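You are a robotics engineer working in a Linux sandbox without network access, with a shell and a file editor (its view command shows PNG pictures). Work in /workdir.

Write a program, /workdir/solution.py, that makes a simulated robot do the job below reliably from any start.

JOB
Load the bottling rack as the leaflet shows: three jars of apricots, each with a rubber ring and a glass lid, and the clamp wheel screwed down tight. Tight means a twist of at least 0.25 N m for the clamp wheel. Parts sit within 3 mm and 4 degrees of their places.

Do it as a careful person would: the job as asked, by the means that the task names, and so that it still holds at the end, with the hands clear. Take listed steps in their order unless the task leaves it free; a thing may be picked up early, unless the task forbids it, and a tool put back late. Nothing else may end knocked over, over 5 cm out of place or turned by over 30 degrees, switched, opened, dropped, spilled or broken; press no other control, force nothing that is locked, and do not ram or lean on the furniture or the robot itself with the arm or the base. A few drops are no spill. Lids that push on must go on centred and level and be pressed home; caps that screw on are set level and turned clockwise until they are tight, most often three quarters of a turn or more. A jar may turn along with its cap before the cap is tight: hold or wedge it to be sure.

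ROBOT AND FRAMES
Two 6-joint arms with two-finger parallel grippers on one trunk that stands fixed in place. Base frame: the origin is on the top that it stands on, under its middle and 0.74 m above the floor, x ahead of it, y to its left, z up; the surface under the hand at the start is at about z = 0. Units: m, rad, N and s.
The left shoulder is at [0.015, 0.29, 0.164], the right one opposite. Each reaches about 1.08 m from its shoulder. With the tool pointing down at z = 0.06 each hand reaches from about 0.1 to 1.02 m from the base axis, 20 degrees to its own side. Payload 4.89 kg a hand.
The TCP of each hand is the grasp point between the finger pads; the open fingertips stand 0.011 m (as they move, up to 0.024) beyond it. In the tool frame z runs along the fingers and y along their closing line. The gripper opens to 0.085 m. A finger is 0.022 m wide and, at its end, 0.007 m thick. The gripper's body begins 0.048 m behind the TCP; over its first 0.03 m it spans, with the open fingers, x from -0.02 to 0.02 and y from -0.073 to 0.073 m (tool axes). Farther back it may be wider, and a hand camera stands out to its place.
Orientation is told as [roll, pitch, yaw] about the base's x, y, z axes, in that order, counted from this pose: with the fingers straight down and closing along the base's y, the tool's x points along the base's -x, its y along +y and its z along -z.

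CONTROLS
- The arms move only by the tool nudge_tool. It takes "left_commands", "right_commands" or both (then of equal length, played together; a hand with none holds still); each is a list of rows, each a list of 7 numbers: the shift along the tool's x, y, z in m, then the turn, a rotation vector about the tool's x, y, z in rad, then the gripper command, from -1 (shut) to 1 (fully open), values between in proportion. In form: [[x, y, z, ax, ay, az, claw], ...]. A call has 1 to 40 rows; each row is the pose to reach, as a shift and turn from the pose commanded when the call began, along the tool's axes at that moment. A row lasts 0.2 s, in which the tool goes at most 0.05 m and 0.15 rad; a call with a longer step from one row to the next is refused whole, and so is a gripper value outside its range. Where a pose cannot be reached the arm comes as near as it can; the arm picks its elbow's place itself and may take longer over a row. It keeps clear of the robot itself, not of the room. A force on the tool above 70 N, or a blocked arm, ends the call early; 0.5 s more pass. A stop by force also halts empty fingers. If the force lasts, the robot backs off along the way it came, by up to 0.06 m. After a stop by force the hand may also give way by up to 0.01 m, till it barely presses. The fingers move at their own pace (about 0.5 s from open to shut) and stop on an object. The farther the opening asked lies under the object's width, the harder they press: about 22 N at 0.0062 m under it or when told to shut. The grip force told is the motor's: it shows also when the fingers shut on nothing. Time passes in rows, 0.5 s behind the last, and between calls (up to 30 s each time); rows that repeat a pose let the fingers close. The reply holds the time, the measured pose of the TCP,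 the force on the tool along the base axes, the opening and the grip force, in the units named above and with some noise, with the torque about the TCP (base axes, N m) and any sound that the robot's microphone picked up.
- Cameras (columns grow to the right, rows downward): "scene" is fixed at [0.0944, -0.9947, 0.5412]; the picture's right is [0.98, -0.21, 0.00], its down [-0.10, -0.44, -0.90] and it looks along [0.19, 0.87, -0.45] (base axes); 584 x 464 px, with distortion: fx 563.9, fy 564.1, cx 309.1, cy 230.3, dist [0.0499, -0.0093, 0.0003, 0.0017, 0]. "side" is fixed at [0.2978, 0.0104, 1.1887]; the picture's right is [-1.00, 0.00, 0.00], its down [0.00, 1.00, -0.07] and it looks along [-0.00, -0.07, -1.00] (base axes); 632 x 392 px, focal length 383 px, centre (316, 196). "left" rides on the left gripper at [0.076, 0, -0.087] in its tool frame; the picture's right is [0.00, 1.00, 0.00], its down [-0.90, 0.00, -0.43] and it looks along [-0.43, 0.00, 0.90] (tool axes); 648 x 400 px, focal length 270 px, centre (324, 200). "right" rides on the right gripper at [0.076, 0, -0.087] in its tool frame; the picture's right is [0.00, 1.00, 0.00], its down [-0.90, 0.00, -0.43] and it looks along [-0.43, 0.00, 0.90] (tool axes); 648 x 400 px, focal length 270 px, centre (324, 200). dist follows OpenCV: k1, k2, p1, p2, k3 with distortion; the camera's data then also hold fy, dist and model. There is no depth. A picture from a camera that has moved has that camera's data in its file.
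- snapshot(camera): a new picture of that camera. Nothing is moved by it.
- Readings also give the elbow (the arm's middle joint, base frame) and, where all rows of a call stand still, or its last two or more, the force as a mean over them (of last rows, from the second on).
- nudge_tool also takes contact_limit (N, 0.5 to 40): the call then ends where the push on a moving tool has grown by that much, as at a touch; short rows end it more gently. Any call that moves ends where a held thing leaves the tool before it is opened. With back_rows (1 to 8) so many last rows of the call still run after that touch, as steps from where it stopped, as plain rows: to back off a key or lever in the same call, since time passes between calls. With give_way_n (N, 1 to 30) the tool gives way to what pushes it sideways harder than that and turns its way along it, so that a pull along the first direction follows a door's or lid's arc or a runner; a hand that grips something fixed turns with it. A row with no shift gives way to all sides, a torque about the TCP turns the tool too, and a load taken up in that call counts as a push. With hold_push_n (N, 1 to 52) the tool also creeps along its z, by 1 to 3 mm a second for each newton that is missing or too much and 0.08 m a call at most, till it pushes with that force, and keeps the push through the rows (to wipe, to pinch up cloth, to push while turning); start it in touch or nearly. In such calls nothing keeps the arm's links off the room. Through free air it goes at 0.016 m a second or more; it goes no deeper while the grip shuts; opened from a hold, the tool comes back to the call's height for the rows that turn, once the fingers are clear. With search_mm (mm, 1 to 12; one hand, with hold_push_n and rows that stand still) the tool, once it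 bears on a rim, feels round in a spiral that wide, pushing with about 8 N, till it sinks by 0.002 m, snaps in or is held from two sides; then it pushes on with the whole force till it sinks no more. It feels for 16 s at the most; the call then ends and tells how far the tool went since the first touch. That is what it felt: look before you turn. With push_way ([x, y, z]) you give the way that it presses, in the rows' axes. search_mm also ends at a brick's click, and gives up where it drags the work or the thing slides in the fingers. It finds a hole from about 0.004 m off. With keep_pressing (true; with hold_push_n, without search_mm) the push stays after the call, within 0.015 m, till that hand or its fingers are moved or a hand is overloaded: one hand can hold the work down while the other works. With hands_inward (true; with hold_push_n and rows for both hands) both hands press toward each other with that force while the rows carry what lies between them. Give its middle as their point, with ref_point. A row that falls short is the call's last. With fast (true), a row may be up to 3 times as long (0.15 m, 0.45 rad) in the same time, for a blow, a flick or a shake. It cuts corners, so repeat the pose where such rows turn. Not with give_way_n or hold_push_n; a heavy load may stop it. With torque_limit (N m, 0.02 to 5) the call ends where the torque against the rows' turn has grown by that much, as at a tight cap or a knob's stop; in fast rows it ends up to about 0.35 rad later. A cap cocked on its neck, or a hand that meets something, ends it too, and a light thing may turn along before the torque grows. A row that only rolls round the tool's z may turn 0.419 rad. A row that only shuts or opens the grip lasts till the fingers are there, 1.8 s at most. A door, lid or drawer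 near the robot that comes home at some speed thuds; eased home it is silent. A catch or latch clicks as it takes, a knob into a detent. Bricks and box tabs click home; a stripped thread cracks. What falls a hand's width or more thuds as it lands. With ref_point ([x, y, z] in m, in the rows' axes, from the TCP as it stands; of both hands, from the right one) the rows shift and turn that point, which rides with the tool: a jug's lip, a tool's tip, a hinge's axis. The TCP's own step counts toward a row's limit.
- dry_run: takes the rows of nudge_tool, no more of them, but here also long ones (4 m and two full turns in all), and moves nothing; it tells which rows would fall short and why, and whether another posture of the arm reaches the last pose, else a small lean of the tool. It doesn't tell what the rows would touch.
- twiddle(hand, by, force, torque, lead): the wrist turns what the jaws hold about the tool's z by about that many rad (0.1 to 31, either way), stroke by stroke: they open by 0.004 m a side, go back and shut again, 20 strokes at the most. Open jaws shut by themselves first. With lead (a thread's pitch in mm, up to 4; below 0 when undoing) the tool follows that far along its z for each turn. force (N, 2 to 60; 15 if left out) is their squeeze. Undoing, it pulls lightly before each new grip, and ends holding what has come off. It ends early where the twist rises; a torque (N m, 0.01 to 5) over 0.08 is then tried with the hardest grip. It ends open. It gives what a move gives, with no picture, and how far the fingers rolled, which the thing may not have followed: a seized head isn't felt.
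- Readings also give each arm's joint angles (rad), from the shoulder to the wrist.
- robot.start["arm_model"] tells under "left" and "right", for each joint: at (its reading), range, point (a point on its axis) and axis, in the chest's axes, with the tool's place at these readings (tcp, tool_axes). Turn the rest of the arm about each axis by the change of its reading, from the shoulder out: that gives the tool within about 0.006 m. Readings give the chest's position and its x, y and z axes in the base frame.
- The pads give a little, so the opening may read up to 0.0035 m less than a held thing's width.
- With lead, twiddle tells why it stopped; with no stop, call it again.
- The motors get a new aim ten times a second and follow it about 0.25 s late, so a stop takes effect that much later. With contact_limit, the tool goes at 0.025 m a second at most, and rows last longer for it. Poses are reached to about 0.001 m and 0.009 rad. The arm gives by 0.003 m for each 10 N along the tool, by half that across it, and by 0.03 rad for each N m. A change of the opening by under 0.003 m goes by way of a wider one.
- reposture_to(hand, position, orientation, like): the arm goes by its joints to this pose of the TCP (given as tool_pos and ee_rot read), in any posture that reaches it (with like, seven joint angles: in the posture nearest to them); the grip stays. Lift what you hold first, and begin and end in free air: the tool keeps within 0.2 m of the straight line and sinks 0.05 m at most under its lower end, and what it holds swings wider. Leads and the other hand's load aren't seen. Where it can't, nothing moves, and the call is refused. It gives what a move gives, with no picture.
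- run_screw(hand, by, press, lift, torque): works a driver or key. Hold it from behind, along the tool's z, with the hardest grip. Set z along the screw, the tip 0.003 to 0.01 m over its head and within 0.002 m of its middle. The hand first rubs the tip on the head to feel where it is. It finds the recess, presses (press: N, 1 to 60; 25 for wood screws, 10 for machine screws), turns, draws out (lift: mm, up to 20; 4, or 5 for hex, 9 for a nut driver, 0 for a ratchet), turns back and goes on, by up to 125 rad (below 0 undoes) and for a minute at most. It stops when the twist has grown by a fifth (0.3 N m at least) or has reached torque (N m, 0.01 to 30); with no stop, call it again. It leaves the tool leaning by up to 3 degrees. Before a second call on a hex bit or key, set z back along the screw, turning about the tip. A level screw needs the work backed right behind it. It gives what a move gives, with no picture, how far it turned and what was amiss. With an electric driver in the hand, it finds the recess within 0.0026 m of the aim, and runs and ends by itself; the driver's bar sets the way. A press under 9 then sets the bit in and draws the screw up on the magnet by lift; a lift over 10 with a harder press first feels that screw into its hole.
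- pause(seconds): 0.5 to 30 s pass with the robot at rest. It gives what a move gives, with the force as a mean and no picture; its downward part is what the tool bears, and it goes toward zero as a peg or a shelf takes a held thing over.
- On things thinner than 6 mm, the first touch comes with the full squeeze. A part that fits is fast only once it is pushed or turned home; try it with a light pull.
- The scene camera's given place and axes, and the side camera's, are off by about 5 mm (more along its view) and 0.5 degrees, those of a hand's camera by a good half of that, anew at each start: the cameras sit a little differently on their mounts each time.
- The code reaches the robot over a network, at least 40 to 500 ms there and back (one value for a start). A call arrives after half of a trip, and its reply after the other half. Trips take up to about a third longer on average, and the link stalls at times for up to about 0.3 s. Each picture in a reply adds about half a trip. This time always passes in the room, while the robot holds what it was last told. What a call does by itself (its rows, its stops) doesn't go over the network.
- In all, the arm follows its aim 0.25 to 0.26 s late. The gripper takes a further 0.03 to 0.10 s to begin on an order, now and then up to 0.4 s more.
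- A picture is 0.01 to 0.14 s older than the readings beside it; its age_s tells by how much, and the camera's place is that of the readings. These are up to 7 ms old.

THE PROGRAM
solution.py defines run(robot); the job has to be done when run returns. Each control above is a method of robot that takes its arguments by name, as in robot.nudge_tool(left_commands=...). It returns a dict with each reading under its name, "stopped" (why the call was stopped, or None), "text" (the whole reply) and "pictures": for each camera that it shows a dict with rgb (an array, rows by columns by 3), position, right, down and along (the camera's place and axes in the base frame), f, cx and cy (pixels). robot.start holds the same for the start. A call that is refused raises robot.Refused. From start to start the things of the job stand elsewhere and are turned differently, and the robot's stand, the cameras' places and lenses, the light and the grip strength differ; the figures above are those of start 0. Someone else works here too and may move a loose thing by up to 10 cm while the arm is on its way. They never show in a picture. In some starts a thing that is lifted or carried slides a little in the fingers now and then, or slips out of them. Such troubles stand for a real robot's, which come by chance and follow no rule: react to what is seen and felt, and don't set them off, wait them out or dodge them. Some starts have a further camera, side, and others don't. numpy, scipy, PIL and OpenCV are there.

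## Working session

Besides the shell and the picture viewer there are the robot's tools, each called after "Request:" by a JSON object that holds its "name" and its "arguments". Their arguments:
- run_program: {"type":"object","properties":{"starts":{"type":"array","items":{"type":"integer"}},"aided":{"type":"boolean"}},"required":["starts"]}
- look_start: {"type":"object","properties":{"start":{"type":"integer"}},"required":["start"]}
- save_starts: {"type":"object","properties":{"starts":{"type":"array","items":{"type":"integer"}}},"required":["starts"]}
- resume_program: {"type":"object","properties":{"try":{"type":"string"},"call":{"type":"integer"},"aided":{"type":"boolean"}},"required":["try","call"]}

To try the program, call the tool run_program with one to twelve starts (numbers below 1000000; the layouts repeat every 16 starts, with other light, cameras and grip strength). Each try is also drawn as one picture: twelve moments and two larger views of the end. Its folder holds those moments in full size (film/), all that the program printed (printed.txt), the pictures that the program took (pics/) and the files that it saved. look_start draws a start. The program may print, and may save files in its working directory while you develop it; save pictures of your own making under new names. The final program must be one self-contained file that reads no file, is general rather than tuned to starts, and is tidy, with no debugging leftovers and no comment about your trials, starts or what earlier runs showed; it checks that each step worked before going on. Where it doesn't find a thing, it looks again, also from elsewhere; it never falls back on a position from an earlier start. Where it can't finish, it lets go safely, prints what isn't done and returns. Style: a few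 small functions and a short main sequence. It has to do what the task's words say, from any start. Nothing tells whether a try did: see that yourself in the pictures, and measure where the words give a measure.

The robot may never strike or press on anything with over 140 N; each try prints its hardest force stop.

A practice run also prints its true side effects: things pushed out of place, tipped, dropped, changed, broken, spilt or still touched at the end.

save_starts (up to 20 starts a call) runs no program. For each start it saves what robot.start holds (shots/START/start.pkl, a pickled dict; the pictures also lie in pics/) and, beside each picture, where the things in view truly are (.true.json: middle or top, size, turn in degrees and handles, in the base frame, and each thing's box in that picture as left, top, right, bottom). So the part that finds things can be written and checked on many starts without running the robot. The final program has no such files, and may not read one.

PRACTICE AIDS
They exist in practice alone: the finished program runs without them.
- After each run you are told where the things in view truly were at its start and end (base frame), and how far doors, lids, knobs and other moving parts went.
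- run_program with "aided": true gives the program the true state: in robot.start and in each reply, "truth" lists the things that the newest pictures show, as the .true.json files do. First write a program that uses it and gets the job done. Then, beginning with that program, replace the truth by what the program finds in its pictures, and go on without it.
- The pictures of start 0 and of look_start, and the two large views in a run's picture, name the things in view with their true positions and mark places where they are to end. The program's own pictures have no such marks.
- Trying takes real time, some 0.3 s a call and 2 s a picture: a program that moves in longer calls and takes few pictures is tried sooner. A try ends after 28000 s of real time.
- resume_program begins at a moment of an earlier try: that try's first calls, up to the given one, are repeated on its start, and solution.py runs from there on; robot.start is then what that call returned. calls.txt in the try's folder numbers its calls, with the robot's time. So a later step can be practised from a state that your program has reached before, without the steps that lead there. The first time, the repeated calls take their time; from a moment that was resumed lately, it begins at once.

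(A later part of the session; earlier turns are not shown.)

```bash
cd /workdir; cat src/a_head.py src/b_vision.py
```

```text
"""Load the bottling rack: three jars, three rubber rings, three glass lids, then the clamp wheel.

Parts are found with the hand cameras, which are first calibrated on the stand. One arm works at a time
while the other waits out of the way. Poses are 4 x 4 matrices in the base frame; a part's pose is that
of the middle of its underside.
"""
from itertools import product

import cv2
import numpy as np
from scipy.ndimage import map_coordinates
from scipy.optimize import least_squares
from scipy.spatial.transform import Rotation

# Sizes of the parts (m).
RADIUS = {"stand": 0.09, "jar": 0.027, "ring": 0.027, "lid": 0.027, "wheel": 0.059}
HEIGHT = {"stand": 0.006, "jar": 0.068, "ring": 0.003, "lid": 0.014, "wheel": 0.036}
SOCKET_CIRCLE, SOCKET_BORE, SOCKET_RIM, SOCKET_TOP, RAIL_TOP = 0.052, 0.028, 0.031, 0.02, 0.0175
ROD_TOP, THREAD = 0.099, 0.00125


# ---------------------------------------------------------------- geometry

def wrap(angle):
    return (angle + np.pi) % (2 * np.pi) - np.pi


def unit(angle):
    return np.stack([np.cos(angle), np.sin(angle), 0.0 * angle], axis=-1)


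def frame(position, turn=(0, 0, 0)):
    pose = np.eye(4)
    pose[:3, :3], pose[:3, 3] = Rotation.from_rotvec(turn).as_matrix(), position
    return pose


def turn_of(pose):
    return Rotation.from_matrix(pose[:3, :3]).as_rotvec()


def carry(pose, points):
    return points @ pose[:3, :3].T + pose[:3, 3]


def between(a, b, share):
    step = np.linalg.inv(a) @ b
    return a @ frame(share * step[:3, 3], share * turn_of(step))


def raised(pose, height):
    return frame([0, 0, height]) @ pose


def backed(pose, distance):
    return pose @ frame([0, 0, -distance])


def turned(pose, angle):
    return pose @ frame([0, 0, 0], [0, 0, angle])


def moved_to(pose, other):
    """The pose shifted level to where the other one is."""
    return frame((other - pose)[:3, 3] * [1, 1, 0]) @ pose


def apart(a, b):
    """Level distance between two poses."""
    return np.linalg.norm(a[:2, 3] - b[:2, 3])


def tilt(pose):
    return np.arccos(np.clip(pose[2, 2], -1, 1))


def tool_pose(position, yaw, pitch=0.0, roll=0.0):
    return frame(position, Rotation.from_euler("xyz", [roll, pitch, yaw]).as_rotvec()) @ np.diag([-1, 1, -1, 1])


def yaw_pitch(tool):
    return Rotation.from_matrix(tool[:3, :3] * [-1, 1, -1]).as_euler("xyz")[:0:-1]


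def fingertip(opening):
    """How far the fingertips stand beyond the TCP; they swing forward as they close."""
    return 0.0545 * np.sqrt(1 - ((opening - 0.0098) / 0.114) ** 2) - 0.03


def socket_of(stand, index):
    return turned(stand, index * 2 * np.pi / 3) @ frame([SOCKET_CIRCLE, 0, 0])


# ---------------------------------------------------------------- vision

GRID = 0.002
# Per kind: the height at which it is sought, the band of radii that it fills, a band that it leaves bare,
# and the least share of bare table around it.
TEMPLATE = {"stand": (0.005, (0.078, 0.087), (0.094, 0.102), 0.45), "ring": (0.019, (0.0222, 0.0255), (0.031, 0.036), 0.2),
            "lid": (0.007, (0, 0.025), (0.034, 0.042), 0.5), "wheel": (0.003, (0.048, 0.057), (0.063, 0.071), 0.5)}
# Per kind: its round walls as radius, lower edge, upper edge, and 1 for an outer wall or -1 for that of a hole.
WALLS = {"stand": [(0.09, 0.003, 0.006, 1)],
         "jar": [(0.0271, 0.001, 0.0605, 1), (0.02, 0.068, 0.068, 1)],
         "lid": [(0.0266, 0.0015, 0.013, 1)],
         "ring": [(0.027, 0, 0.003, 1), (0.021, 0, 0.003, -1)],
         "wheel": [(0.0588, 0.0005, 0.003, 1), (0.0442, 0.0015, 0.003, -1)]}
# How far a fit may move a part: along its x, y and z, and about them.
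LEVEL, TURNING = [0.005, 0.005, 0, 0, 0, 0], [0.005, 0.005, 0, 0, 0, 0.03]
SLIDING, TILTING = [0, 0, 0.005, 0, 0, 0], [0, 0, 0.005, 0.03, 0.1, 0]


def ramp(values, low, high):
    return np.clip((values - low) / (high - low), 0, 1)


class View:
    """A hand camera's picture, with its colours taken relative to the table's grey."""

    def __init__(self, picture, tool, mount, opening):
        self.tool, self.pose, self.shape = tool, tool @ mount, picture["rgb"].shape[:2]
        self.focal, self.centre = picture["f"], np.array([picture["cx"], picture["cy"]]) - 0.5
        self.clear = self.beside_fingers(opening)
        smooth = cv2.GaussianBlur(picture["rgb"].astype(np.float32), (0, 0), 0.7)
        r, g, b = np.log(smooth + 8).transpose(2, 0, 1)
        light, warm, green = (r + g + b) / 3, r - b, g - (r + b) / 2
        plain = (abs(warm) < 0.3) & (abs(green) < 0.06) & (light > 4.2) & self.clear
        self.table = self.table_top(light, warm, green, plain)
        grey = self.table if self.table.any() else self.clear
        self.warm, self.green = warm - np.median(warm[grey]), green - np.median(green[grey])
        self.rgb = smooth / np.median(smooth[grey], axis=0)
        shade = (abs(self.warm) < 0.2) & (abs(self.green) < 0.04) & (self.rgb.mean(axis=2) < 0.85) & self.clear
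        self.ground = self.table | shade

    def project(self, points):
        local = (points - self.pose[:3, 3]) @ self.pose[:3, :3]
        return local[..., :2] / np.maximum(local[..., 2:], 0.001) * self.focal + self.centre

    def beside_fingers(self, opening):
        tip, half = fingertip(opening), opening / 2
        boxes = [(0.012, half, half + 0.009, tip, tip - 0.04), (0.009, half, half + 0.018, tip - 0.012, tip - 0.04),
                 (0.016, half - 0.002, half + 0.03, tip - 0.04, -0.06), (0.02, 0.04, 0.075, tip - 0.042, -0.07),
                 (0.02, 0, 0.05, -0.058, -0.07)]
        hidden = [self.mask(carry(self.tool, np.array(list(product((-x, x), (side * inner, side * outer), ends)))))
                  for x, inner, outer, *ends in boxes for side in (-1, 1)]
        return cv2.dilate(np.any(hidden, axis=0).astype(np.uint8), np.ones((7, 7))) == 0

    def at_height(self, pixel, height):
        ray = self.pose[:3, :3] @ np.append((pixel - self.centre) / self.focal, 1)
        return self.pose[:3, 3] + ray * (height - self.pose[2, 3]) / min(ray[2], -0.01)

    def mask(self, points):
        hull = cv2.convexHull(self.project(points).astype(np.int32))
        return cv2.fillConvexPoly(np.zeros(self.shape, np.uint8), hull, 1) > 0

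    def silhouette(self, pose, radius, height):
        rims = [radius * unit(np.arange(24) * np.pi / 12) + [0, 0, z] for z in (0, height)]
        return self.mask(carry(pose, np.concatenate(rims)))

    def hide(self, pose, radius, height):
        self.clear &= ~self.silhouette(pose, radius, height)

    @staticmethod
    def table_top(light, warm, green, plain):
        """The largest grey patch without sharp edges, which leaves out the leaflet and the floor."""
        steps = [cv2.morphologyEx(cv2.blur(c, (3, 3)), cv2.MORPH_GRADIENT, np.ones((5, 5))) for c in (light, warm, green)]
        smooth = plain & (steps[0] < 0.09) & (steps[1] < 0.09) & (steps[2] < 0.04)
        _, labels = cv2.connectedComponents(cv2.erode(smooth.astype(np.uint8), np.ones((3, 3))), connectivity=4)
        return (labels > 0) & (labels == 1 + np.bincount(labels.ravel(), minlength=2)[1:].argmax())

    def shows_table(self, pose):
        """Whether bare table is seen at this place."""
        return self.sample(self.table.astype(np.float32), self.project(carry(pose, 0.01 * unit(np.arange(6.0))))).min() > 0.5

    def likeness(self, kind):
        """From 0 to 1, how much each pixel has the colour of this kind of part."""
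        warm, green = self.warm, self.green
        if kind == "stand":
            return ramp(-warm, 0.04, 0.16) * ramp(-green, -0.04, -0.02)
        if kind == "jar":
            return ramp(warm, 0.5, 0.8) * ramp(green, -0.12, -0.06)
        if kind == "ring":
            return ramp(-green, 0.03, 0.15)
        if kind == "lid":
            return ramp(green, 0.02, 0.05) * ramp(-abs(warm), -0.2, -0.12)
        return ramp(green, 0.01, 0.03) * ramp(warm, 0.06, 0.13) * ramp(-warm, -0.6, -0.45)

    def contrast(self, kind):
        """A picture that rises across the outline of this kind of part, going inward."""
        if kind == "stand":
            return -self.rgb.mean(axis=2)
        if kind == "ring":
            return self.rgb @ np.float32([1, -2, 1])
        if kind == "wheel":
            return ramp(self.warm + 3 * self.green, -0.1, 0.6)
        return ramp(self.green, -0.01, 0.07)

    def sample(self, image, pixels):
        return map_coordinates(image, [pixels[..., 1], pixels[..., 0]], order=1, output=np.float32)


def band_mean(image, band):
    reach = int(band[1] / GRID) + 1
    radii = np.hypot(*np.mgrid[-reach:reach + 1, -reach:reach + 1]) * GRID
    kernel = ((radii >= band[0]) & (radii <= band[1])).astype(np.float32)
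    return cv2.filter2D(image, -1, kernel / kernel.sum(), borderType=cv2.BORDER_CONSTANT)


def spot(view, kind):
    """Rough places of the parts of one kind that lie on the table, the likeliest first."""
    if kind == "jar":
        return spot_jars(view)
    height, filled, bare, least_ground = TEMPLATE[kind]
    x, y = np.mgrid[-0.15:0.7:GRID, -0.95:0.95:GRID]
    pixels = view.project(np.dstack([x, y, np.full_like(x, height)])).astype(np.float32)
    clear, like, ground = (cv2.remap(image.astype(np.float32), pixels, None, cv2.INTER_LINEAR)
                          for image in (view.clear, view.likeness(kind) * view.clear, view.ground))
    seen, around = band_mean(clear, filled), (RADIUS[kind] + 0.02, RADIUS[kind] + 0.06)
    score = band_mean(like, filled) / (seen + 0.02) - band_mean(like, bare) / (band_mean(clear, bare) + 0.02)
    score *= ramp(seen, 0.3, 0.7) * (band_mean(ground, around) > least_ground * band_mean(clear, around))
    if kind == "wheel":
        score *= band_mean(like, (0.025, 0.04)) < 0.7
    found = []
    while score.max() > (0.7 if kind == "lid" else 0.55):
        peak = np.unravel_index(score.argmax(), score.shape)
        found.append(ring_at(view, [x[peak], y[peak], height]) if kind == "ring" else frame([x[peak], y[peak], 0]))
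        score[np.hypot(x - x[peak], y - y[peak]) < 1.8 * RADIUS[kind]] = 0
    return found


def ring_at(view, middle):
    """A ring's pose: on the rail, with x along it, where there is wood around it, and else on the table."""
    angles = np.arange(72) * np.pi / 36
    wood = (view.warm > 0.25) & (view.likeness("jar") < 0.9) & view.clear
    radii = np.linspace(0.038, 0.075, 6)[:, None, None]
    seen = view.sample(wood.astype(np.float32), view.project(middle + radii * unit(angles) - [0, 0, 0.01])).mean(axis=0)
    inside = view.sample(wood.astype(np.float32), view.project(middle + 0.01 * unit(angles))).mean()
    if inside < 0.3:
        return frame(view.at_height(view.project(np.array(middle)), HEIGHT["ring"] / 2) * [1, 1, 0])
    return frame([*middle[:2], RAIL_TOP], [0, 0, np.angle(seen @ np.exp(2j * angles)) / 2])


def spot_jars(view):
    """Orange patches that have the shape of a standing jar's contents and bare table around them."""
    orange = cv2.morphologyEx(((view.likeness("jar") > 0.3) & view.clear).astype(np.uint8), cv2.MORPH_CLOSE, np.ones((3, 3)))
    _, labels, sizes, middles = cv2.connectedComponentsWithStats(orange)
    found = []
    for label in np.flatnonzero(sizes[1:, cv2.CC_STAT_AREA] > 200) + 1:
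        pose = frame(view.at_height(middles[label], 0.035) * [1, 1, 0])
        patch, body = labels == label, view.silhouette(pose, 0.023, 0.055)
        around = view.silhouette(pose, 0.065, 0.055) & ~view.silhouette(pose, 0.04, 0.065) & view.clear
        if (patch & body).sum() > 0.6 * (patch | body).sum() and (view.ground & around).sum() > 0.4 * around.sum() + 100:
            found.append(pose)
    return found


def wall(eye, centre, radius, low, high, sense, count):
    """Outline of an upright round wall as seen from eye: points, and the ways along and out of it there."""
    out = unit(np.arange(count) * 2 * np.pi / count)
    points = centre + radius * out
    points[:, 2] = np.where(sense * ((eye - points) * out).sum(axis=1) > 0, low, high)
    return np.stack([points, np.cross([0, 0, 1], out), sense * out], axis=1)


def flanks(eye, radius, low, high):
    """The two straight sides in the outline of a tall round wall."""
    spread = np.arccos(radius / np.hypot(*eye[:2]))
    sides = unit(np.arctan2(eye[1], eye[0]) + np.array([-spread, spread]))
    return np.array([[radius * out + [0, 0, z], [0, 0, 1], out] for out in sides for z in np.linspace(low, high, 14)])


def outline(kind, pose, view):
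    """The edges that a part shows in this view, in the part's own frame."""
    eye = carry(np.linalg.inv(pose), view.pose[:3, 3])
    edges = [wall(eye, np.zeros(3), *sizes, 144 if kind == "stand" else 72) for sizes in WALLS[kind]]
    if kind == "stand":
        edges += [wall(eye, socket_of(np.eye(4), index)[:3, 3], radius, SOCKET_TOP, SOCKET_TOP, sense, 36)
                  for index in range(3) for radius, sense in ((SOCKET_RIM, -1), (SOCKET_BORE, 1))]
    if kind == "jar" and np.hypot(*eye[:2]) > RADIUS[kind] + 0.001:
        edges.append(flanks(eye, *WALLS[kind][0][:3]))
    edges = np.concatenate(edges)
    if kind == "jar":  # Its neck shows only where it stands out from its body.
        pixels = view.project(carry(pose, edges[:, 0])).astype(np.float32)
        hull = cv2.convexHull(pixels)
        edges = edges[[cv2.pointPolygonTest(hull, pixel.tolist(), True) < 0.2 for pixel in pixels]]
    return edges


def trace(view, kind, pose, reach):
    """Seek a part's edges within reach (pixels) of where this pose puts them.

    Gives the edge points that were found (part's frame), their pixels and normals, and how many were in sight.
    """
    points, along, out = outline(kind, pose, view).transpose(1, 0, 2)
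    pixels, ahead, beyond = (view.project(carry(pose, points + 1e-4 * way)) for way in (0, along, out))
    normals = (ahead - pixels)[:, ::-1] * [1, -1]
    normals *= (np.sign(((beyond - pixels) * normals).sum(axis=1)) / np.linalg.norm(normals, axis=1))[:, None]
    steps = np.arange(-reach - 0.75, reach + 0.8, 0.25)
    probes = pixels[:, None] + normals[:, None] * steps[:, None]
    in_sight = view.sample(view.clear.astype(np.float32), probes).min(axis=1) > 0.99
    profile = view.sample(view.contrast(kind), probes)
    fall = profile[:, :-6] - profile[:, 6:]
    best = fall[:, 1:-1].argmax(axis=1) + 1
    before, peak, after = (fall[np.arange(len(best)), best + k] for k in (-1, 0, 1))
    found = in_sight & (peak > (0.03 if kind == "stand" else 0.12)) & (peak >= before) & (peak >= after)
    offset = steps[best + 3] + 0.125 * (after - before) / np.maximum(2 * peak - before - after, 1e-6)
    return points[found], (pixels + normals * offset[:, None])[found], normals[found], in_sight.sum()


def misfit(view, pose, traced):
    points, pixels, normals, _ = traced
    return ((view.project(carry(pose, points)) - pixels) * normals).sum(axis=1)


def agreement(view, pose, traced):
    """The share of the edges in sight that lie where this pose puts them."""
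    return (abs(misfit(view, pose, traced)) < 1).sum() / max(traced[3], 40)


def nudged(pose, change):
    return pose @ frame(change[:3], change[3:])


def fit(view, kind, guess, slack, reaches=(8, 5, 3, 2, 2)):
    """Lay a part's outline on the picture; slack tells how far each of the six freedoms may be off.

    Gives the pose and the share of the edges in sight that agree with it.
    """
    slack, change = np.array(slack), np.zeros(6)
    for reach in reaches:
        traced = trace(view, kind, nudged(guess, change * slack), reach)
        change = least_squares(lambda c: np.append(misfit(view, nudged(guess, c * slack), traced), 0.3 * c), change,
                               loss="cauchy", f_scale=reach / 5, max_nfev=15).x
    pose = nudged(guess, change * slack)
    return pose, agreement(view, pose, traced)


def fit_held(view, kind, guess):
    """A held part's pose; it may have slid down in the fingers, or tipped between them."""
    fits = [fit(view, kind, raised(guess, -slide), SLIDING) for slide in np.arange(0, HEIGHT[kind] / 3, 0.007)]
    slid = max(fits, key=lambda found: found[1])
    tipped = fit(view, kind, guess, TILTING) if kind in ("ring", "lid") else slid
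    return tipped if tipped[1] > slid[1] + 0.2 else slid


def fit_stand(view, guess):
    """The empty stand's pose, with the way its sockets lie sought anew."""
    guess = fit(view, "stand", guess, LEVEL, (8, 4, 2))[0]
    tries = [turned(guess, angle) for angle in np.radians(np.arange(-60, 60, 2))]
    guess = max(tries, key=lambda pose: agreement(view, pose, trace(view, "stand", pose, 2)))
    return fit(view, "stand", guess, TURNING, (4, 3, 2, 2))[0]


def fit_mount(views, mount, stand):
    """How the camera sits on the hand, from views of the stand: mount, stand's pose, the worst view's agreement."""
    def place(x):
        for view in views:
            view.pose = view.tool @ nudged(mount, x[:6])
        return nudged(stand, [x[6], x[7], 0, 0, 0, x[8]])

    def errors(x):
        pose = place(x)
        return np.concatenate([misfit(view, pose, t) for view, t in zip(views, traced)] + [50 * x[:6]])

    slack = [0.01, 0.01, 0.005, 0, 0, 0.02]
    x, traced = np.zeros(9), [trace(view, "stand", fit(view, "stand", stand, slack, (12, 8, 4, 2))[0], 2) for view in views]
    for _ in range(3):
        x = least_squares(errors, x, loss="soft_l1", f_scale=0.3, x_scale=0.001).x
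        traced = [trace(view, "stand", place(x), 2) for view in views]
    pose = place(x)
    return nudged(mount, x[:6]), pose, min(agreement(view, pose, t) for view, t in zip(views, traced))
```

```bash
cd /workdir; cat src/c_motion.py
```

```text
# ---------------------------------------------------------------- motion

OPEN, WRIST, WRIST_OFFSET = 0.085, 0.242, 0.133
NEAREST, FARTHEST, MOST_TWIST = 0.275, 0.88, 2.6
LOW, HIGH = 0.17, 0.34  # Heights of the TCP that clear the parts, and the leaflet.


class Arm:
    def __init__(self, robot, name):
        self.robot, self.name, self.reply = robot, name, robot.start
        self.side = 1 if name == "left" else -1
        self.base = np.add(robot.start["chest position"], robot.start["arm_model"][name]["point"][0])
        self.aim, self.opening, self.parked = self.pose, OPEN, False
        picture = robot.start["pictures"][name]
        camera = frame(picture["position"])
        camera[:3, :3] = np.transpose([picture["right"], picture["down"], picture["along"]])
        self.mount = np.linalg.inv(self.pose) @ camera

    def read(self, what):
        return self.reply[f"{self.name}_{what}"]

    @property
    def pose(self):
        roll, pitch, yaw = self.read("ee_rot")
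        return tool_pose(self.read("tool_pos"), yaw, pitch, roll)

    def look(self):
        picture = self.robot.snapshot(camera=self.name)["pictures"][self.name]
        return View(picture, self.pose, self.mount, self.read("grip_width"))

    def polar(self, pose):
        """A pose as the arm has it: the wrist's distance and bearing from its base, height, twist and pitch."""
        x, y, _ = backed(pose, WRIST)[:3, 3] - self.base
        distance, bearing = np.hypot(x, y), np.arctan2(y, x)
        yaw, pitch = yaw_pitch(pose)
        return np.array([distance, bearing, pose[2, 3], wrap(yaw - self.heading(distance, bearing)), pitch])

    def heading(self, distance, bearing):
        return bearing + self.side * np.arcsin(min(1.0, WRIST_OFFSET / distance))

    def from_polar(self, distance, bearing, height, twist, pitch):
        wrist = tool_pose(self.base + distance * unit(bearing), self.heading(distance, bearing) + twist, pitch)
        pose = backed(wrist, -WRIST)
        pose[2, 3] = height
        return pose

    def within_reach(self, pose):
        distance, *others = self.polar(pose)
        return self.from_polar(np.clip(distance, NEAREST + 0.01, FARTHEST), *others)

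    def shoulder(self, pose):
        """Points along the middle of the shoulder's housing, when the tool is at this pose."""
        return self.base + np.outer([0, 0.07, 0.14], unit(self.heading(*self.polar(pose)[:2]) - self.side * np.pi / 2))

    def route(self, goal):
        """Up, across and down to the goal; straight, but round the arm's own base and without winding the wrist."""
        start, end = self.polar(self.pose), self.polar(goal)
        start[2], end[2] = max(start[2], LOW), max(end[2], LOW)
        way = np.linspace(start, end, 2 + int(max(abs(end - start)[[1, 3]]) / 0.25))
        spread = min(abs(end[1] - start[1]) / 2, 1.2)
        way[:, 0] = np.maximum(way[:, 0] * np.cos(spread) / np.cos(np.linspace(-spread, spread, len(way))), 0.36)
        return [self.from_polar(*point) for point in (start, *way, end)] + [goal]

    def commands(self, poses):
        """Rows count from the commanded pose, but along the axes that the tool really has."""
        axes, turn, rows = self.pose[:3, :3], np.zeros(3), []
        for pose in poses:
            short = turn_of(axes.T @ pose[:3, :3] @ self.aim[:3, :3].T @ axes)
            long = short * (1 - 2 * np.pi / (np.linalg.norm(short) + 1e-9))
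            turn = short if np.linalg.norm(short - turn) <= np.linalg.norm(long - turn) else long
            rows.append([*((pose - self.aim)[:3, 3] @ axes).tolist(), *turn.tolist(), 2 * self.opening / OPEN - 1])
        return {f"{self.name}_commands": rows}

    def reaches(self, poses):
        return "every row is in reach" in self.robot.dry_run(**self.commands(poses))

    def move(self, poses, step=0.04, **options):
        """Go through the poses; tells whether the arm got to the last one without being stopped."""
        rows = []
        for start, goal in zip([self.aim] + poses, poses):
            change = np.linalg.inv(start) @ goal
            count = 1 + int(max(np.linalg.norm(change[:3, 3]) / step, np.linalg.norm(turn_of(change)) / 0.14))
            rows += [between(start, goal, (k + 1) / count) for k in range(count)]
        for first in range(0, len(rows), 20):
            part = rows[first:first + 20]
            self.reply = self.robot.nudge_tool(**self.commands(part + part[-1:]), **options)
            miss = np.linalg.norm((self.pose - part[-1])[:3, 3])
            if self.reply["stopped"] or miss > 0.008:
                self.aim = self.pose
                return False
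            # A small miss is mostly the arm's scatter; a larger one shows where the commanded pose really lies.
            self.aim = between(part[-1], self.pose, min(0.3 + 250 * miss, 0.9))
        return True

    def settle(self, goal):
        """Go to a pose in free air, and mend what the arm is off by."""
        for _ in range(4):
            if not self.move([goal]) or apart(self.pose, goal) < 0.0005:
                break

    def grip(self, opening):
        self.opening = opening
        self.move([self.aim, self.aim])
        return self.read("grip_width")

    def travel(self, goal):
        self.parked = False
        return self.move(self.route(goal))

    def park(self):
        if not self.parked:
            self.parked = self.travel(self.from_polar(0.4, self.side * 2.4, HIGH, -self.side * 1.5, 0))


def hand_points(opening):
    """Points on the fingers, the gripper's body, the wrist and the camera, in the tool frame."""
    half = opening / 2
    slabs = [(fingertip(opening), 0.011, half + 0.007), (0, 0.011, half + 0.012), (-0.02, 0.016, half + 0.028)]
    points = [[x, s * y, z] for z, width, outer in slabs for x in (-width, 0, width) for y in (half, outer) for s in (-1, 1)]
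    points += [[x, y, z] for z in (-0.048, -0.063, -0.078) for x in (-0.02, 0.02) for y in np.linspace(-0.073, 0.073, 13)]
    points += [0.045 * unit(a) + [0, 0, z] for z in np.arange(-0.085, -0.3, -0.03) for a in np.arange(12) * np.pi / 6]
    points += [[x, y, z] for x in (0.055, 0.08, 0.105) for y in (-0.025, 0, 0.025) for z in (-0.072, -0.11)]
    return np.array(points)


def clearance(points, posts):
    """The least gap between points and upright posts, each given as x, y, radius and height."""
    beside = np.linalg.norm(points[:, None, :2] - posts[:, :2], axis=2) - posts[:, 2]
    return np.maximum(beside, points[:, None, 2] - posts[:, 3]).min()
```

```bash
cd /workdir; cat src/d_job.py
```

```text
# ---------------------------------------------------------------- what is where

COUNT = {"jar": 3, "ring": 3, "lid": 3, "wheel": 1}
SEAT = {"jar": 0.006, "ring": 0.066, "lid": 0.069, "wheel": 0.0877}  # Height of a part's foot once it is set down.
TABLE = 0.68, 0.83  # How far the table goes ahead and to either side.
# Hand poses to look from, as x, y, yaw and pitch for the left arm; the right arm mirrors them.
LOOKOUTS = [(0.45, 0.1, 0, 0.25), (0.26, 0.08, 0, 0.3), (0.48, 0.45, 0, 0.2), (0.34, 0.45, 0, 0.55), (0.17, 0.7, 1.2, 0.55)]


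class Stuck(Exception):
    """The job can't be carried on."""


class Scene:
    """The arms, the stand, the loose parts, the places on the ring rest and how high each socket is filled."""

    def __init__(self, robot):
        self.arms = [Arm(robot, "left"), Arm(robot, "right")]
        self.stand, self.loose, self.rail, self.filled = None, [], [], [SOCKET_TOP] * 3
        self.barred = []  # Tool poses that the arms didn't get to after all.

    def parts(self, kind):
        return [pose for other, pose in self.loose if other == kind]

    def forget(self, pose):
        self.loose = [(kind, other) for kind, other in self.loose if apart(pose, other) > 0.035]

    def make_room(self, arm):
        for other in self.arms:
            if other is not arm:
                other.park()

    def note_stand(self, view):
        for pose in spot(view, "stand")[:1]:
            if self.stand is None:
                self.stand = pose
            elif 0.01 < apart(pose, self.stand) < 0.15:
                self.stand = moved_to(self.stand, pose)

    def note(self, view):
        """Bring what is known up to date with a picture taken by an empty hand."""
        if max(self.filled) == SOCKET_TOP:
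            self.note_stand(view)
        for index, top in enumerate(self.filled):
            if top > SOCKET_TOP:
                view.hide(socket_of(self.stand, index), SOCKET_RIM, top)
        self.loose = [(kind, pose) for kind, pose in self.loose if not view.shows_table(pose)]
        for kind in COUNT:
            for pose in spot(view, kind):
                if pose[0, 3] < TABLE[0] and abs(pose[1, 3]) < TABLE[1] and (self.stand is None or apart(pose, self.stand) > 0.06):
                    self.forget(pose)
                    self.loose.append((kind, pose))
                    if pose[2, 3] > 0:
                        self.rail = [other for other in self.rail if apart(pose, other) > 0.04] + [pose]

    def seat(self, kind, index):
        return raised(self.stand if kind == "wheel" else socket_of(self.stand, index), SEAT[kind])

    def posts(self, place):
        """Upright posts that stand for everything but the part at this place."""
        things = [(pose, RADIUS[kind], pose[2, 3] + HEIGHT[kind]) for kind, pose in self.loose]
        things += [(socket_of(self.stand, k), RADIUS["jar"], top) for k, top in enumerate(self.filled)]
        things += [(self.stand, 0.005, ROD_TOP)]
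        things = [thing for thing in things if apart(thing[0], place) > 0.025]
        things += [(self.stand, RADIUS["stand"], HEIGHT["stand"]), (np.eye(4), 0.07, 1)]
        things += [(pose, 0.045, 0.007) for pose in self.rail]
        things += [(pose @ frame([x, 0, 0]), 0.009, RAIL_TOP) for pose in self.rail for x in (-0.04, -0.025, 0.025, 0.04)]
        things += [(frame(arm.base), radius, top) for arm in self.arms for radius, top in ((0.075, 0.1), (0.06, 0.24))]
        return np.array([[*pose[:2, 3], radius, top] for pose, radius, top in things])


def survey(scene, satisfied):
    """Look over the table from one place after another, until what is wanted has been seen."""
    for lookouts in (LOOKOUTS[:2], LOOKOUTS[2:]):
        for arm in sorted(scene.arms, key=lambda arm: arm.parked):
            for x, y, yaw, pitch in lookouts:
                if satisfied():
                    return True
                scene.make_room(arm)
                goal = tool_pose([x, arm.side * y, 0.34], arm.side * yaw, pitch)
                if arm.reaches(arm.route(goal)):
                    arm.travel(goal)
                    scene.note(arm.look())
    return satisfied()


def calibrate(scene, arm):
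    """Learn how this arm's camera sits, and just where the stand is, by viewing the stand from four sides."""
    for _ in range(4):
        scene.make_room(arm)
        heading, views = arm.heading(*arm.polar(tool_pose(scene.stand[:3, 3], 0))[:2]), []
        for twist, height, pitch in ((0, 0.24, 0.44), (-1.5, 0.14, 0), (0, 0.15, -0.3), (1.5, 0.14, 0)):
            position = scene.stand[:3, 3] + (0.02 + 0.2 * pitch) * unit(heading + twist) + [0, 0, height]
            goal = arm.within_reach(tool_pose(position, heading + twist, pitch))
            if arm.reaches(arm.route(goal)):
                arm.travel(goal)
                views.append(arm.look())
                scene.note(views[-1])
        if len(views) >= 3:
            mount, stand, agreed = fit_mount(views, arm.mount, fit_stand(views[-1], scene.stand))
            if agreed > 0.5:
                arm.mount, scene.stand = mount, stand
                return
    raise Stuck(f"the {arm.name} camera gives no clear view of the stand")


# ---------------------------------------------------------------- planning

WIDTH = {"jar": 0.054, "ring": 0.054, "lid": 0.054, "wheel": 0.036}
GRIP = {"jar": 0, "ring": 0.049, "lid": 0.04, "wheel": 0}  # The opening asked for, to hold a part.
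TIPS = {"jar": 0.026, "ring": -0.0035, "lid": 0.003, "wheel": 0.018}  # Height of the fingertips over the part's foot.
SPARE, OVERHEAD = 0.016, 0.115  # Extra opening around a part, and a height that clears everything on the table.


def grasp_of(kind, part, pitch):
    """The tool's pose in the frame of a part that it holds, leaning about the line between the fingers."""
    lowest = 0.011 * np.sin(pitch) - part[2, 3] + (-0.001 if kind == "ring" else 0.0005)
    return backed(tool_pose([0, 0, max(TIPS[kind], lowest)], 0, pitch), fingertip(WIDTH[kind]))


def options(scene, arm, kind, place, grasp):
    """The tool poses, as (cost, pose), in which this arm has room to hold a part at this place."""
    posts, found = scene.posts(place), []
    points = np.concatenate([hand_points(WIDTH[kind]), hand_points(WIDTH[kind] + SPARE)])
    for yaw in np.arange(24) * np.pi / 12:
        tool = turned(place, yaw) @ grasp
        distance, _, _, twist, _ = arm.polar(tool)
        if NEAREST < distance < FARTHEST and abs(twist) < MOST_TWIST:
            shoulder = np.linalg.norm((arm.shoulder(tool) - place[:3, 3])[:, :2], axis=1).min() - 0.085 - RADIUS[kind]
            gap = min(clearance(carry(tool, points), posts), shoulder)
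            if gap > 0.003 and not any(apart(tool, other) < 0.01 and np.allclose(tool, other, atol=0.4) for other in scene.barred):
                found.append((0.15 * abs(twist) + 40 * max(0, 0.02 - gap) + 0.5 * distance + 0.2 * arm.parked, tool))
    return found


def first_in_reach(scene, choices):
    """Of (cost, arm, tool pose, ...) the cheapest that its arm can really get to, without the cost."""
    for _, arm, tool, *more in sorted(choices, key=lambda choice: choice[0])[:16]:
        scene.make_room(arm)
        if arm.reaches(arm.route(tool)):
            return arm, tool, *more
    return None


def plan_pick(scene, kind, index):
    """Arm, tool pose and grasp for a loose part: upright where possible, and best with the seat in that arm's reach."""
    for pitch in (0, 0.2, 0.35, 0.5, 0.65, 0.8):
        choices = []
        for arm, part in product(scene.arms, scene.parts(kind)):
            grasp = grasp_of(kind, part, pitch)
            onward = min((cost for cost, _ in options(scene, arm, kind, scene.seat(kind, index), grasp)), default=5)
            choices += [(cost + onward, arm, tool, grasp) for cost, tool in options(scene, arm, kind, part, grasp)]
        plan = first_in_reach(scene, choices)
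        if plan:
            return plan
    return None


# ---------------------------------------------------------------- handling

# How high over its seat a part stands when it bears on the rim, and from how high it is let down with care.
RIM = {"jar": 0.014, "ring": 0.008, "lid": 0.005, "wheel": 0.011}
HOVER = {"jar": 0.027, "ring": 0.012, "lid": 0.012, "wheel": 0.024}


def holds(arm, kind):
    return arm.opening == GRIP[kind] and abs(arm.read("grip_width") - WIDTH[kind]) < 0.0025


def lifted(tool, height):
    """The tool pose raised so that its TCP is at this height."""
    return raised(tool, max(0, height - tool[2, 3]))


def pick(scene, kind, index):
    """Grip a loose part and lift it. Gives the arm and its grasp, or None where the part wasn't as expected."""
    plan = plan_pick(scene, kind, index)
    if not plan:
        scene.loose = [(other, pose) for other, pose in scene.loose if other != kind]
        survey(scene, lambda: plan_pick(scene, kind, index))
        return None
    arm, tool, grasp = plan
    expected, arm.opening = tool @ np.linalg.inv(grasp), OPEN
    arm.travel(lifted(tool, OVERHEAD + 0.012))
    view = arm.look()
    scene.forget(expected)
    scene.note(view)
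    guess = min(scene.parts(kind) + [frame([9, 9, 0])], key=lambda pose: apart(pose, expected))
    part, agreed = fit(view, kind, moved_to(expected, guess) if apart(guess, expected) < 0.025 else expected, LEVEL)
    tool = part @ grasp
    if agreed < 0.35 or clearance(carry(tool, hand_points(WIDTH[kind] + SPARE)), scene.posts(part)) < 0.001:
        return None
    arm.opening = WIDTH[kind] + SPARE
    arm.settle(lifted(tool, OVERHEAD + 0.012))
    if arm.move([tool], step=0.005, contact_limit=4):
        arm.settle(tool)
        again, agreed = fit(arm.look(), kind, part, LEVEL)
        if agreed > 0.3 and apart(again, part) < 0.003:
            arm.grip(GRIP[kind])
    else:
        scene.barred.append(tool)
    if not holds(arm, kind):
        let_go(arm, kind)
        scene.note(arm.look())
        return None
    scene.forget(part)
    held = np.linalg.inv(arm.pose) @ part
    held[1, 3] = 0
    away = min(((part[:3, 3] - other.base) * [1, 1, 0] for other in scene.arms), key=np.linalg.norm)
    away *= max(0, (0.115 + RADIUS[kind]) / np.linalg.norm(away) - 1)
    arm.move([raised(tool, 0.004), frame(away) @ raised(tool, 0.03)], step=0.01)
    return arm, np.linalg.inv(held)


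def let_go(arm, kind):
    arm.grip(WIDTH[kind] + SPARE)
    arm.move([raised(arm.aim, 0.02), lifted(raised(arm.aim, 0.06), OVERHEAD + 0.012)], step=0.02)
    arm.grip(OPEN)


def find_seat(scene, view, kind, index):
    """Where the part has to go, measured on what it is to sit on; None where that isn't seen."""
    stand, agreed = fit(view, "stand", scene.stand, TURNING if kind == "jar" else LEVEL)
    if agreed > 0.25:
        scene.stand = between(scene.stand, stand, agreed if apart(stand, scene.stand) < 0.003 else 1)
    if kind in ("jar", "wheel"):  # The wheel hides most of the stand.
        return scene.seat(kind, index) if agreed > 0.25 or kind == "wheel" else None
    under = "jar" if kind == "ring" else "ring"
    pose, agreed = fit(view, under, scene.seat(under, index), LEVEL)
    return moved_to(scene.seat(kind, index), pose) if agreed > 0.4 else None


def lower(arm, kind, tool):
    """Bring the held part down until it bears, feeling for the way in if it stops short. Tells whether to let go."""
    arm.move([moved_to(arm.aim, tool), raised(tool, HOVER[kind] + 0.004)], step=0.02)
    arm.settle(raised(tool, HOVER[kind]))
    borne = not arm.move([raised(tool, -0.012)], step=0.002, contact_limit=8 if kind == "jar" else 4)
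    if kind == "ring" or not holds(arm, kind):  # A ring jams on the neck when it is moved about.
        return True
    if arm.pose[2, 3] - tool[2, 3] > RIM[kind] / 2:
        arm.move([arm.aim], hold_push_n=10, search_mm=3, push_way=(-arm.aim[2, :3]).tolist())
    return borne and (-0.003 if kind == "wheel" else -1) < arm.pose[2, 3] - tool[2, 3] < RIM[kind] / 2


def place(scene, arm, kind, index, grasp):
    """Carry the held part to its seat and set it down there. Gives the seat, or None where that didn't work."""
    for _ in range(4):
        seat = scene.seat(kind, index)
        plan = holds(arm, kind) and first_in_reach(scene, [(cost + 0.2 * tool[:3, 0] @ seat[:3, 0], arm, tool)
                                                           for cost, tool in options(scene, arm, kind, seat, grasp)])
        if not plan:
            return None
        yaw, pitch = yaw_pitch(plan[1])
        aside = frame((0.045 + 0.05 * pitch) * unit(yaw) + [0, 0, OVERHEAD + 0.005 - SEAT[kind]])
        if not arm.travel(arm.within_reach(aside @ plan[1])):
            arm.grip(GRIP[kind])
        if not holds(arm, kind):
            return None
        view = arm.look()
        held, agreed = fit_held(view, kind, arm.pose @ np.linalg.inv(grasp))
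        if agreed > 0.3:
            grasp = np.linalg.inv(held) @ arm.pose
        elif kind in ("ring", "lid"):
            return None
        view.hide(held, RADIUS[kind] + 0.003, WALLS[kind][0][2])
        found = find_seat(scene, view, kind, index)
        if found is not None and lower(arm, kind, frame(found[:3, 3], [0, 0, yaw]) @ grasp):
            return found
        arm.move([raised(arm.aim, 0.02)], step=0.005)
        arm.move([lifted(arm.aim, 0.25)])
        scene.note_stand(arm.look())
    return None


def astride(arm, place, yaw, opening):
    """The upright tool pose that has a fingertip on either side of this place."""
    poses = [backed(tool_pose(place[:3, 3], yaw + turn), fingertip(opening)) for turn in (0, np.pi)]
    return min(poses, key=lambda pose: abs(arm.polar(pose)[3]) + abs(arm.polar(pose) - arm.polar(arm.aim))[3])


def feel_top(arm, top, yaw):
    """Press both fingertips on a part's rim; gives how much higher they bear than they should."""
    tool, arm.opening = astride(arm, top, yaw, 0.046), 0.046
    arm.move([raised(tool, 0.045), raised(tool, 0.03)], step=0.02)
    arm.settle(raised(tool, 0.025))
    arm.move([raised(tool, -0.008)], step=0.002, contact_limit=6)
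    excess = arm.pose[2, 3] - tool[2, 3]
    arm.move([raised(tool, 0.045)], step=0.02)
    return excess


def squeeze(arm, shoulder, yaw):
    """Close lightly on a jar's shoulder, which slides what lies on it into line with the jar."""
    tool, arm.opening = astride(arm, raised(shoulder, -0.006), yaw, WIDTH["jar"]), 0.08
    arm.move([raised(tool, 0.055)])
    if arm.move([tool], step=0.005, contact_limit=4):
        arm.settle(tool)
        arm.grip(WIDTH["jar"] - 0.001)
        arm.grip(0.08)
    arm.move([raised(tool, 0.055)], step=0.02)


def press_home(arm, kind, seat):
    """Press on a part that was set down, and squeeze it into line where it is cocked. Tells whether it is there."""
    shoulder, outward = raised(seat, SEAT["ring"] - SEAT[kind]), np.arctan2(seat[1, 0], seat[0, 0])
    top, yaw = shoulder if kind == "jar" else raised(seat, HEIGHT[kind]), yaw_pitch(arm.aim)[0]
    for slant in (0.8, -0.8, 0, 0.8, -0.8, 0):
        excess = feel_top(arm, top, yaw)
        if excess < 0.0015:
            return excess > -0.002
        yaw = outward + slant
        squeeze(arm, shoulder, yaw)
    raise Stuck(f"a {kind} stays cocked")


def set_aside(scene, arm, kind, grasp):
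    """Put a part that is still in the hand down on a free patch of table, to be gripped anew."""
    choices, posts = [], scene.posts(np.eye(4) + 9)
    for x, y in product(np.arange(0.2, 0.39, 0.045), np.arange(-0.6, 0.61, 0.05)):
        patch = frame([x, y, 0])
        room = clearance(patch[None, :3, 3] - [0, 0, 1], posts) - RADIUS[kind]
        if room > 0.025:
            choices += [(cost + 3 * abs(y) - 20 * min(room, 0.07), arm, tool) for cost, tool in options(scene, arm, kind, patch, grasp)]
    plan = first_in_reach(scene, choices)
    if plan and arm.travel(lifted(plan[1], OVERHEAD)):
        arm.move([raised(plan[1], -0.01)], step=0.004, contact_limit=4)


def mount(scene, kind, index):
    """Fetch one part and seat it, starting over where it was moved, missed or lost on the way."""
    for _ in range(10):
        hold = pick(scene, kind, index)
        if not hold:
            continue
        arm, grasp = hold
        seat = place(scene, arm, kind, index, grasp)
        if seat is None and holds(arm, kind):
            set_aside(scene, arm, kind, grasp)
        let_go(arm, kind)
        if seat is not None and kind == "wheel":
            return
        if seat is not None and press_home(arm, kind, seat):
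            scene.filled[index] = max(scene.filled[index], SEAT[kind] + HEIGHT[kind])
            return
        arm.opening = OPEN
        arm.move([lifted(arm.aim, 0.25)])
        scene.note(arm.look())
    raise Stuck(f"no {kind} could be fetched and seated")


def tighten(scene):
    """Run the wheel down the rod, then turn it on in small steps until the twist is well over what is asked."""
    seat = scene.seat("wheel", 0)
    plan = first_in_reach(scene, [(cost, arm, tool) for arm in scene.arms
                                  for cost, tool in options(scene, arm, "wheel", seat, grasp_of("wheel", seat, 0))])
    if not plan:
        raise Stuck("the wheel is out of reach")
    arm, tool = plan
    arm.travel(lifted(tool, LOW))
    wheel, agreed = fit(arm.look(), "wheel", seat, LEVEL)
    tool, arm.opening = moved_to(tool, wheel), WIDTH["wheel"] + SPARE
    arm.move([lifted(tool, LOW)])
    if agreed < 0.2 or not arm.move([tool], step=0.005, contact_limit=4):
        raise Stuck("the wheel's knob can't be got at")
    for _ in range(14):
        arm.reply = arm.robot.twiddle(hand=arm.name, by=np.pi, force=20, torque=0.25, lead=THREAD * 1000)
        arm.aim, tight = arm.pose, arm.reply["stopped"]
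        arm.move([raised(tool, arm.pose[2, 3] - tool[2, 3])])
        if tight:
            break
    arm.grip(0)
    twist = 0
    for _ in range(24):
        arm.move([turned(arm.aim, 0.05), turned(arm.aim, 0.05)])
        twist = max(twist, arm.read("ft_torque")[2])
        if twist > 0.42:
            break
    let_go(arm, "wheel")
    wheel, agreed = fit(arm.look(), "wheel", raised(wheel, -0.004), [0.001, 0.001, 0.004, 0, 0, 0])
    if twist < 0.3 or wheel[2, 3] > SEAT["lid"] + HEIGHT["lid"] + 0.002:
        raise Stuck("the wheel didn't come down tight on the lids")


def run(robot):
    scene = Scene(robot)
    steps = [(kind, index) for kind, count in COUNT.items() for index in range(count)]
    try:
        for arm in scene.arms:
            arm.move([lifted(arm.aim, HIGH)])
        survey(scene, lambda: scene.stand is not None and all(len(scene.parts(kind)) >= COUNT[kind] for kind in COUNT))
        if scene.stand is None:
            raise Stuck("the stand is nowhere to be seen")
        for arm in sorted(scene.arms, key=lambda arm: arm.parked):
            calibrate(scene, arm)
        while steps:
            mount(scene, *steps[0])
            steps.pop(0)
        tighten(scene)
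        print("The rack is loaded and the wheel is tight.")
    except (Stuck, robot.Refused) as reason:
        print(f"Stopped: {reason}. Not done:", *(f"{kind} {index + 1}," for kind, index in steps), "tightening the wheel.")
    for arm in scene.arms:
        arm.move([lifted(arm.aim, HIGH)])
```

```bash
cd /workdir; cat dev/vt.py; cat dev/sl.py; for s in 31; do echo == $s; cat runs/019_start$s/printed.txt | tail -5 | cut -c1-300; grep -v '  \[' runs/019_start$s/trace.txt | tail -22 | cut -c1-200; done
```

```text
import sys,glob,pickle,time
exec(open('/workdir/src/a_head.py').read()+open('/workdir/src/b_vision.py').read())
np.set_printoptions(suppress=True,linewidth=200)
N={'jar':'jar of apricots','ring':'rubber ring','lid':'glass lid','wheel':'clamp wheel','stand':'iron jar stand'}
CAMERA = np.array([[0, -0.903, -0.4297, 0.076], [1, 0, 0, 0], [0, -0.4297, 0.903, -0.0872], [0, 0, 0, 1]])
def V(l,m=None): return View(l['pic'],l['pose'],l.get('mount',CAMERA) if m is None else m,l['w'])
def tpose(t):
    return frame([*t['centre'][:2],t['foot_top_z'][0]],[0,0,np.radians(t['yaw']+90)])
def tr(l,kind): return [tpose(t) for t in l['truth'] if t['name']==N[kind]]
def draw(v,l,kind,pose,sc=3,size=200,img=None):
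    im=l['pic']['rgb'][...,::-1] if img is None else cv2.cvtColor((np.clip(img,0,1)*255).astype(np.uint8),cv2.COLOR_GRAY2BGR)
    im=cv2.resize(im,None,fx=sc,fy=sc,interpolation=cv2.INTER_CUBIC)
    P=v.project(carry(pose,outline(kind,pose,v)[:,0]))
    for u in P: cv2.circle(im,tuple(np.round((u+.5)*sc-.5).astype(int)),1,(255,0,255),-1)
    c=np.clip((P.max(0)+P.min(0))/2,0,[647,399]); h=int(size*sc/2); x,y=(c*sc).astype(int)
    return cv2.copyMakeBorder(im,h,h,h,h,0)[y:y+2*h,x:x+2*h].copy()
def sheet(ims,cols,name='dev/m.png'):
    ims=list(ims)
    while len(ims)%cols: ims.append(np.zeros_like(ims[0]))
    cv2.imwrite(name,np.vstack([np.hstack(ims[r:r+cols]) for r in range(0,len(ims),cols)]))
def load(run):
    L=pickle.load(open(f'/workdir/runs/{run}/log.pkl','rb'))
    for l in L:
        if l['pic']['rgb'].ndim<3: l['pic']['rgb']=cv2.imdecode(l['pic']['rgb'],1)
    return L
# show log pictures: sl.py run idx...
import sys,pickle,cv2,numpy as np
L=pickle.load(open(f'/workdir/runs/{sys.argv[1]}/log.pkl','rb'))
ims=[]
for i in map(int,sys.argv[2:]):
    im=cv2.imdecode(L[i]['pic']['rgb'],1)[:,:,::-1].copy(); cv2.putText(im,f"{i} {L[i]['tag']} {L[i]['step']}",(5,20),0,.6,(0,255,255),2); ims.append(im)
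if len(ims)%2 and len(ims)>1: ims.append(ims[0]*0)
cv2.imwrite('/tmp/o.png',ims[0] if len(ims)==1 else np.vstack([np.hstack(ims[k:k+2]) for k in range(0,len(ims),2)]))
== 31
Stopped: row 1 steps farther than a row can; nothing moved. Not done: ring 3, lid 1, lid 2, lid 3, wheel 1, tightening the wheel.
  387 lower True -0.4 -0.7 1.3
  401   move feel_top left at 305.6 -85.6 90.5 off 1.7 -0.6 7.8 F [-0.8, -0.8, 0.2] Tz 0.03 w 0.0459 the force on the tool changed by as much 
  403 feel_top -0.2
  403 RESULT ring 0 ok
  403 == ring 1
  403 plan_pick left [ 0.87 -1.29  0.03 -0.1   0.  ] at 302.0 -416.0 34.2
  421 pick held 0.1 -0.0 17.1 w 0.0522
  421 DROP ring 1 row 1/28 at 301.0 -418.6 168.9 -> ('356.0 -439.0 6.0', 'tilt', 170, 'from stand', 377)
  429 place FAILED
  431   move let_go left at 302.2 -414.9 226.1 off 0.3 1.5 -33.3 F [0.1, -0.6, -0.6] Tz 0.02 w 0.0704  
  434   move mount left at 302.3 -412.6 237.3 off 0.1 2.2 -12.7 F [-0.1, 0.4, 0.2] Tz -0.01 w 0.0851  
  450 plan_pick right [ 0.3  -0.43  0.03 -0.15  0.2 ] at 312.1 -505.4 33.8
  458   move travel right at 313.5 -502.5 126.0 off 1.4 2.9 -1.0 F [0.5, -0.4, 0.7] Tz 0.01 w 0.0851  
  474 pick held 1.4 0.0 17.1 w 0.0539
  490   move lower right at 235.7 -20.9 85.7 off -0.6 0.7 16.5 F [0.1, 0.4, 0.2] Tz -0.01 w 0.0539 the force on the tool changed by as much 
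  490 lower True -0.6 0.7 4.5
  501   move feel_top right at 235.6 -26.0 90.4 off 0.1 0.4 7.7 F [-0.4, 0.8, 0.6] Tz 0.04 w 0.0464 the force on the tool changed by as much 
  502 feel_top -0.3
  502 RESULT ring 1 ok
  502 == ring 2
  502 plan_pick right [ 0.46 -0.04  0.02  0.34  0.65] at 370.0 -438.9 21.8
  526 pick held -3.9 0.0 26.0 w 0.0527
```

```bash
cd /workdir; grep -E 'DROP|RESULT' runs/019_start33/trace.txt | cut -c1-170; echo; grep -E 'DROP|RESULT' runs/019_start34/trace.txt | cut -c1-170; echo; grep -E 'DROP|RESULT' runs/019_start37/trace.txt | cut -c1-170; echo;  grep -E 'DROP|RESULT' runs/019_start30/trace.txt | cut -c1-170
```

```text
  162 RESULT jar 0 ok
  214 RESULT jar 1 ok
  264 RESULT jar 2 ok
  304 DROP ring 0 row 4/16 at 284.5 -148.7 170.9 -> ('213.0 -175.0 9.0', 'tilt', 15, 'from stand', 226)
  369 RESULT ring 0 ok
  389 DROP ring 1 row 8/12 at 367.4 22.6 169.4 -> ('462.0 -63.0 68.0', 'tilt', 0, 'from stand', 52)
  601 RESULT ring 1 STUCK no ring could be fetched and seated
  839 RESULT ring 2 STUCK no ring could be fetched and seated
  857 DROP lid 0 row 12/12 at 501.4 -46.2 142.6 -> ('512.0 -13.0 10.0', 'tilt', 173, 'from stand', 114)
  926 RESULT lid 0 ok
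  945 DROP lid 1 row 12/24 at 405.9 -96.4 168.8 -> ('462.0 -62.0 76.0', 'tilt', 0, 'from stand', 52)
 1612 RESULT lid 1 STUCK no lid could be fetched and seated
 1634 DROP lid 2 row 17/34 at 297.4 -84.4 170.1 -> ('290.0 -66.0 7.0', 'tilt', 0, 'from stand', 119)
 2381 RESULT lid 2 STUCK no lid could be fetched and seated
 2402 DROP wheel 0 row 0/15 at 396.4 284.4 168.5 -> ('393.0 288.0 18.0', 'tilt', 0, 'from stand', 352)
 2457 RESULT wheel 0 ok

  144 RESULT jar 0 ok
  223 RESULT jar 1 ok
  299 RESULT jar 2 ok
  320 DROP ring 0 row 18/21 at 380.3 58.4 134.6 -> ('406.0 63.0 2.0', 'tilt', 180, 'from stand', 121)
  407 RESULT ring 0 ok
  427 DROP ring 1 row 13/26 at 223.6 -106.3 169.7 -> ('341.0 35.0 68.0', 'tilt', 180, 'from stand', 52)
  551 RESULT ring 1 ok
  597 DROP ring 2 row 4/15 at 261.0 -286.2 169.8 -> ('217.0 -374.0 19.0', 'tilt', 0, 'from stand', 382)
  667 RESULT ring 2 ok
  686 DROP lid 0 row 18/21 at 378.9 58.7 140.6 -> ('477.0 76.0 7.0', 'tilt', 180, 'from stand', 190)
 2321 RESULT lid 0 STUCK no lid could be fetched and seated
 2343 DROP lid 1 row 29/36 at 221.1 24.8 169.7 -> ('211.0 76.0 7.0', 'tilt', 0, 'from stand', 122)
 2443 RESULT lid 1 ok
 2470 DROP lid 2 row 5/15 at 335.1 -271.1 169.9 -> ('331.0 -350.0 7.0', 'tilt', 0, 'from stand', 349)
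 2539 RESULT lid 2 ok
 2585 DROP wheel 0 row 5/14 at 266.0 129.0 169.1 -> ('203.0 195.0 18.0', 'tilt', 0, 'from stand', 222)
 2647 RESULT wheel 0 ok

  133 RESULT jar 0 ok
  182 RESULT jar 1 ok
  238 RESULT jar 2 ok
  257 DROP ring 0 row 1/18 at 415.4 -362.7 168.4 -> ('405.0 -376.0 16.0', 'tilt', 20, 'from stand', 390)
  313 RESULT ring 0 ok
  499 RESULT ring 1 STUCK no ring could be fetched and seated
  682 RESULT ring 2 STUCK no ring could be fetched and seated
  702 DROP lid 0 row 0/14 at 204.7 -137.8 171.0 -> ('204.0 -135.0 7.0', 'tilt', 0, 'from stand', 166)
  756 RESULT lid 0 ok
  772 DROP lid 1 row 11/22 at 325.5 73.4 171.8 -> ('349.0 69.0 13.0', 'tilt', 0, 'from stand', 84)
 1341 RESULT lid 1 STUCK no lid could be fetched and seated
 1362 DROP lid 2 row 9/14 at 273.0 -90.4 169.7 -> ('255.0 -107.0 7.0', 'tilt', 0, 'from stand', 118)
 1978 RESULT lid 2 STUCK no lid could be fetched and seated
 1993 DROP wheel 0 row 12/12 at 340.2 22.9 162.4 -> ('325.0 38.0 98.0', 'tilt', 11, 'from stand', 44)
 2656 RESULT wheel 0 STUCK no wheel could be fetched and seated

  136 RESULT jar 0 ok
  178 RESULT jar 1 ok
  265 RESULT jar 2 ok
  301 DROP ring 0 row 11/12 at 345.5 -69.0 136.7 -> ('380.0 -98.0 2.0', 'tilt', 180, 'from stand', 141)
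  358 RESULT ring 0 ok
  373 DROP ring 1 row 1/33 at 200.5 -293.7 170.2 -> ('280.0 -319.0 2.0', 'tilt', 180, 'from stand', 302)
  433 RESULT ring 1 ok
 1822 RESULT ring 2 STUCK no ring could be fetched and seated
 1852 DROP lid 0 row 1/12 at 434.4 118.2 169.1 -> ('432.0 113.0 7.0', 'tilt', 0, 'from stand', 213)
 1907 RESULT lid 0 ok
 1928 DROP lid 1 row 0/28 at 431.4 -116.6 170.4 -> ('429.0 -117.0 7.0', 'tilt', 0, 'from stand', 192)
 1988 RESULT lid 1 ok
 2024 DROP lid 2 row 7/23 at 395.2 -294.0 169.8 -> ('415.0 -355.0 7.0', 'tilt', 0, 'from stand', 370)
 2613 RESULT lid 2 STUCK no lid could be fetched and seated
 2630 DROP wheel 0 row 0/14 at 490.1 252.4 170.6 -> ('487.0 260.0 18.0', 'tilt', 0, 'from stand', 356)
 2726 RESULT wheel 0 ok
```

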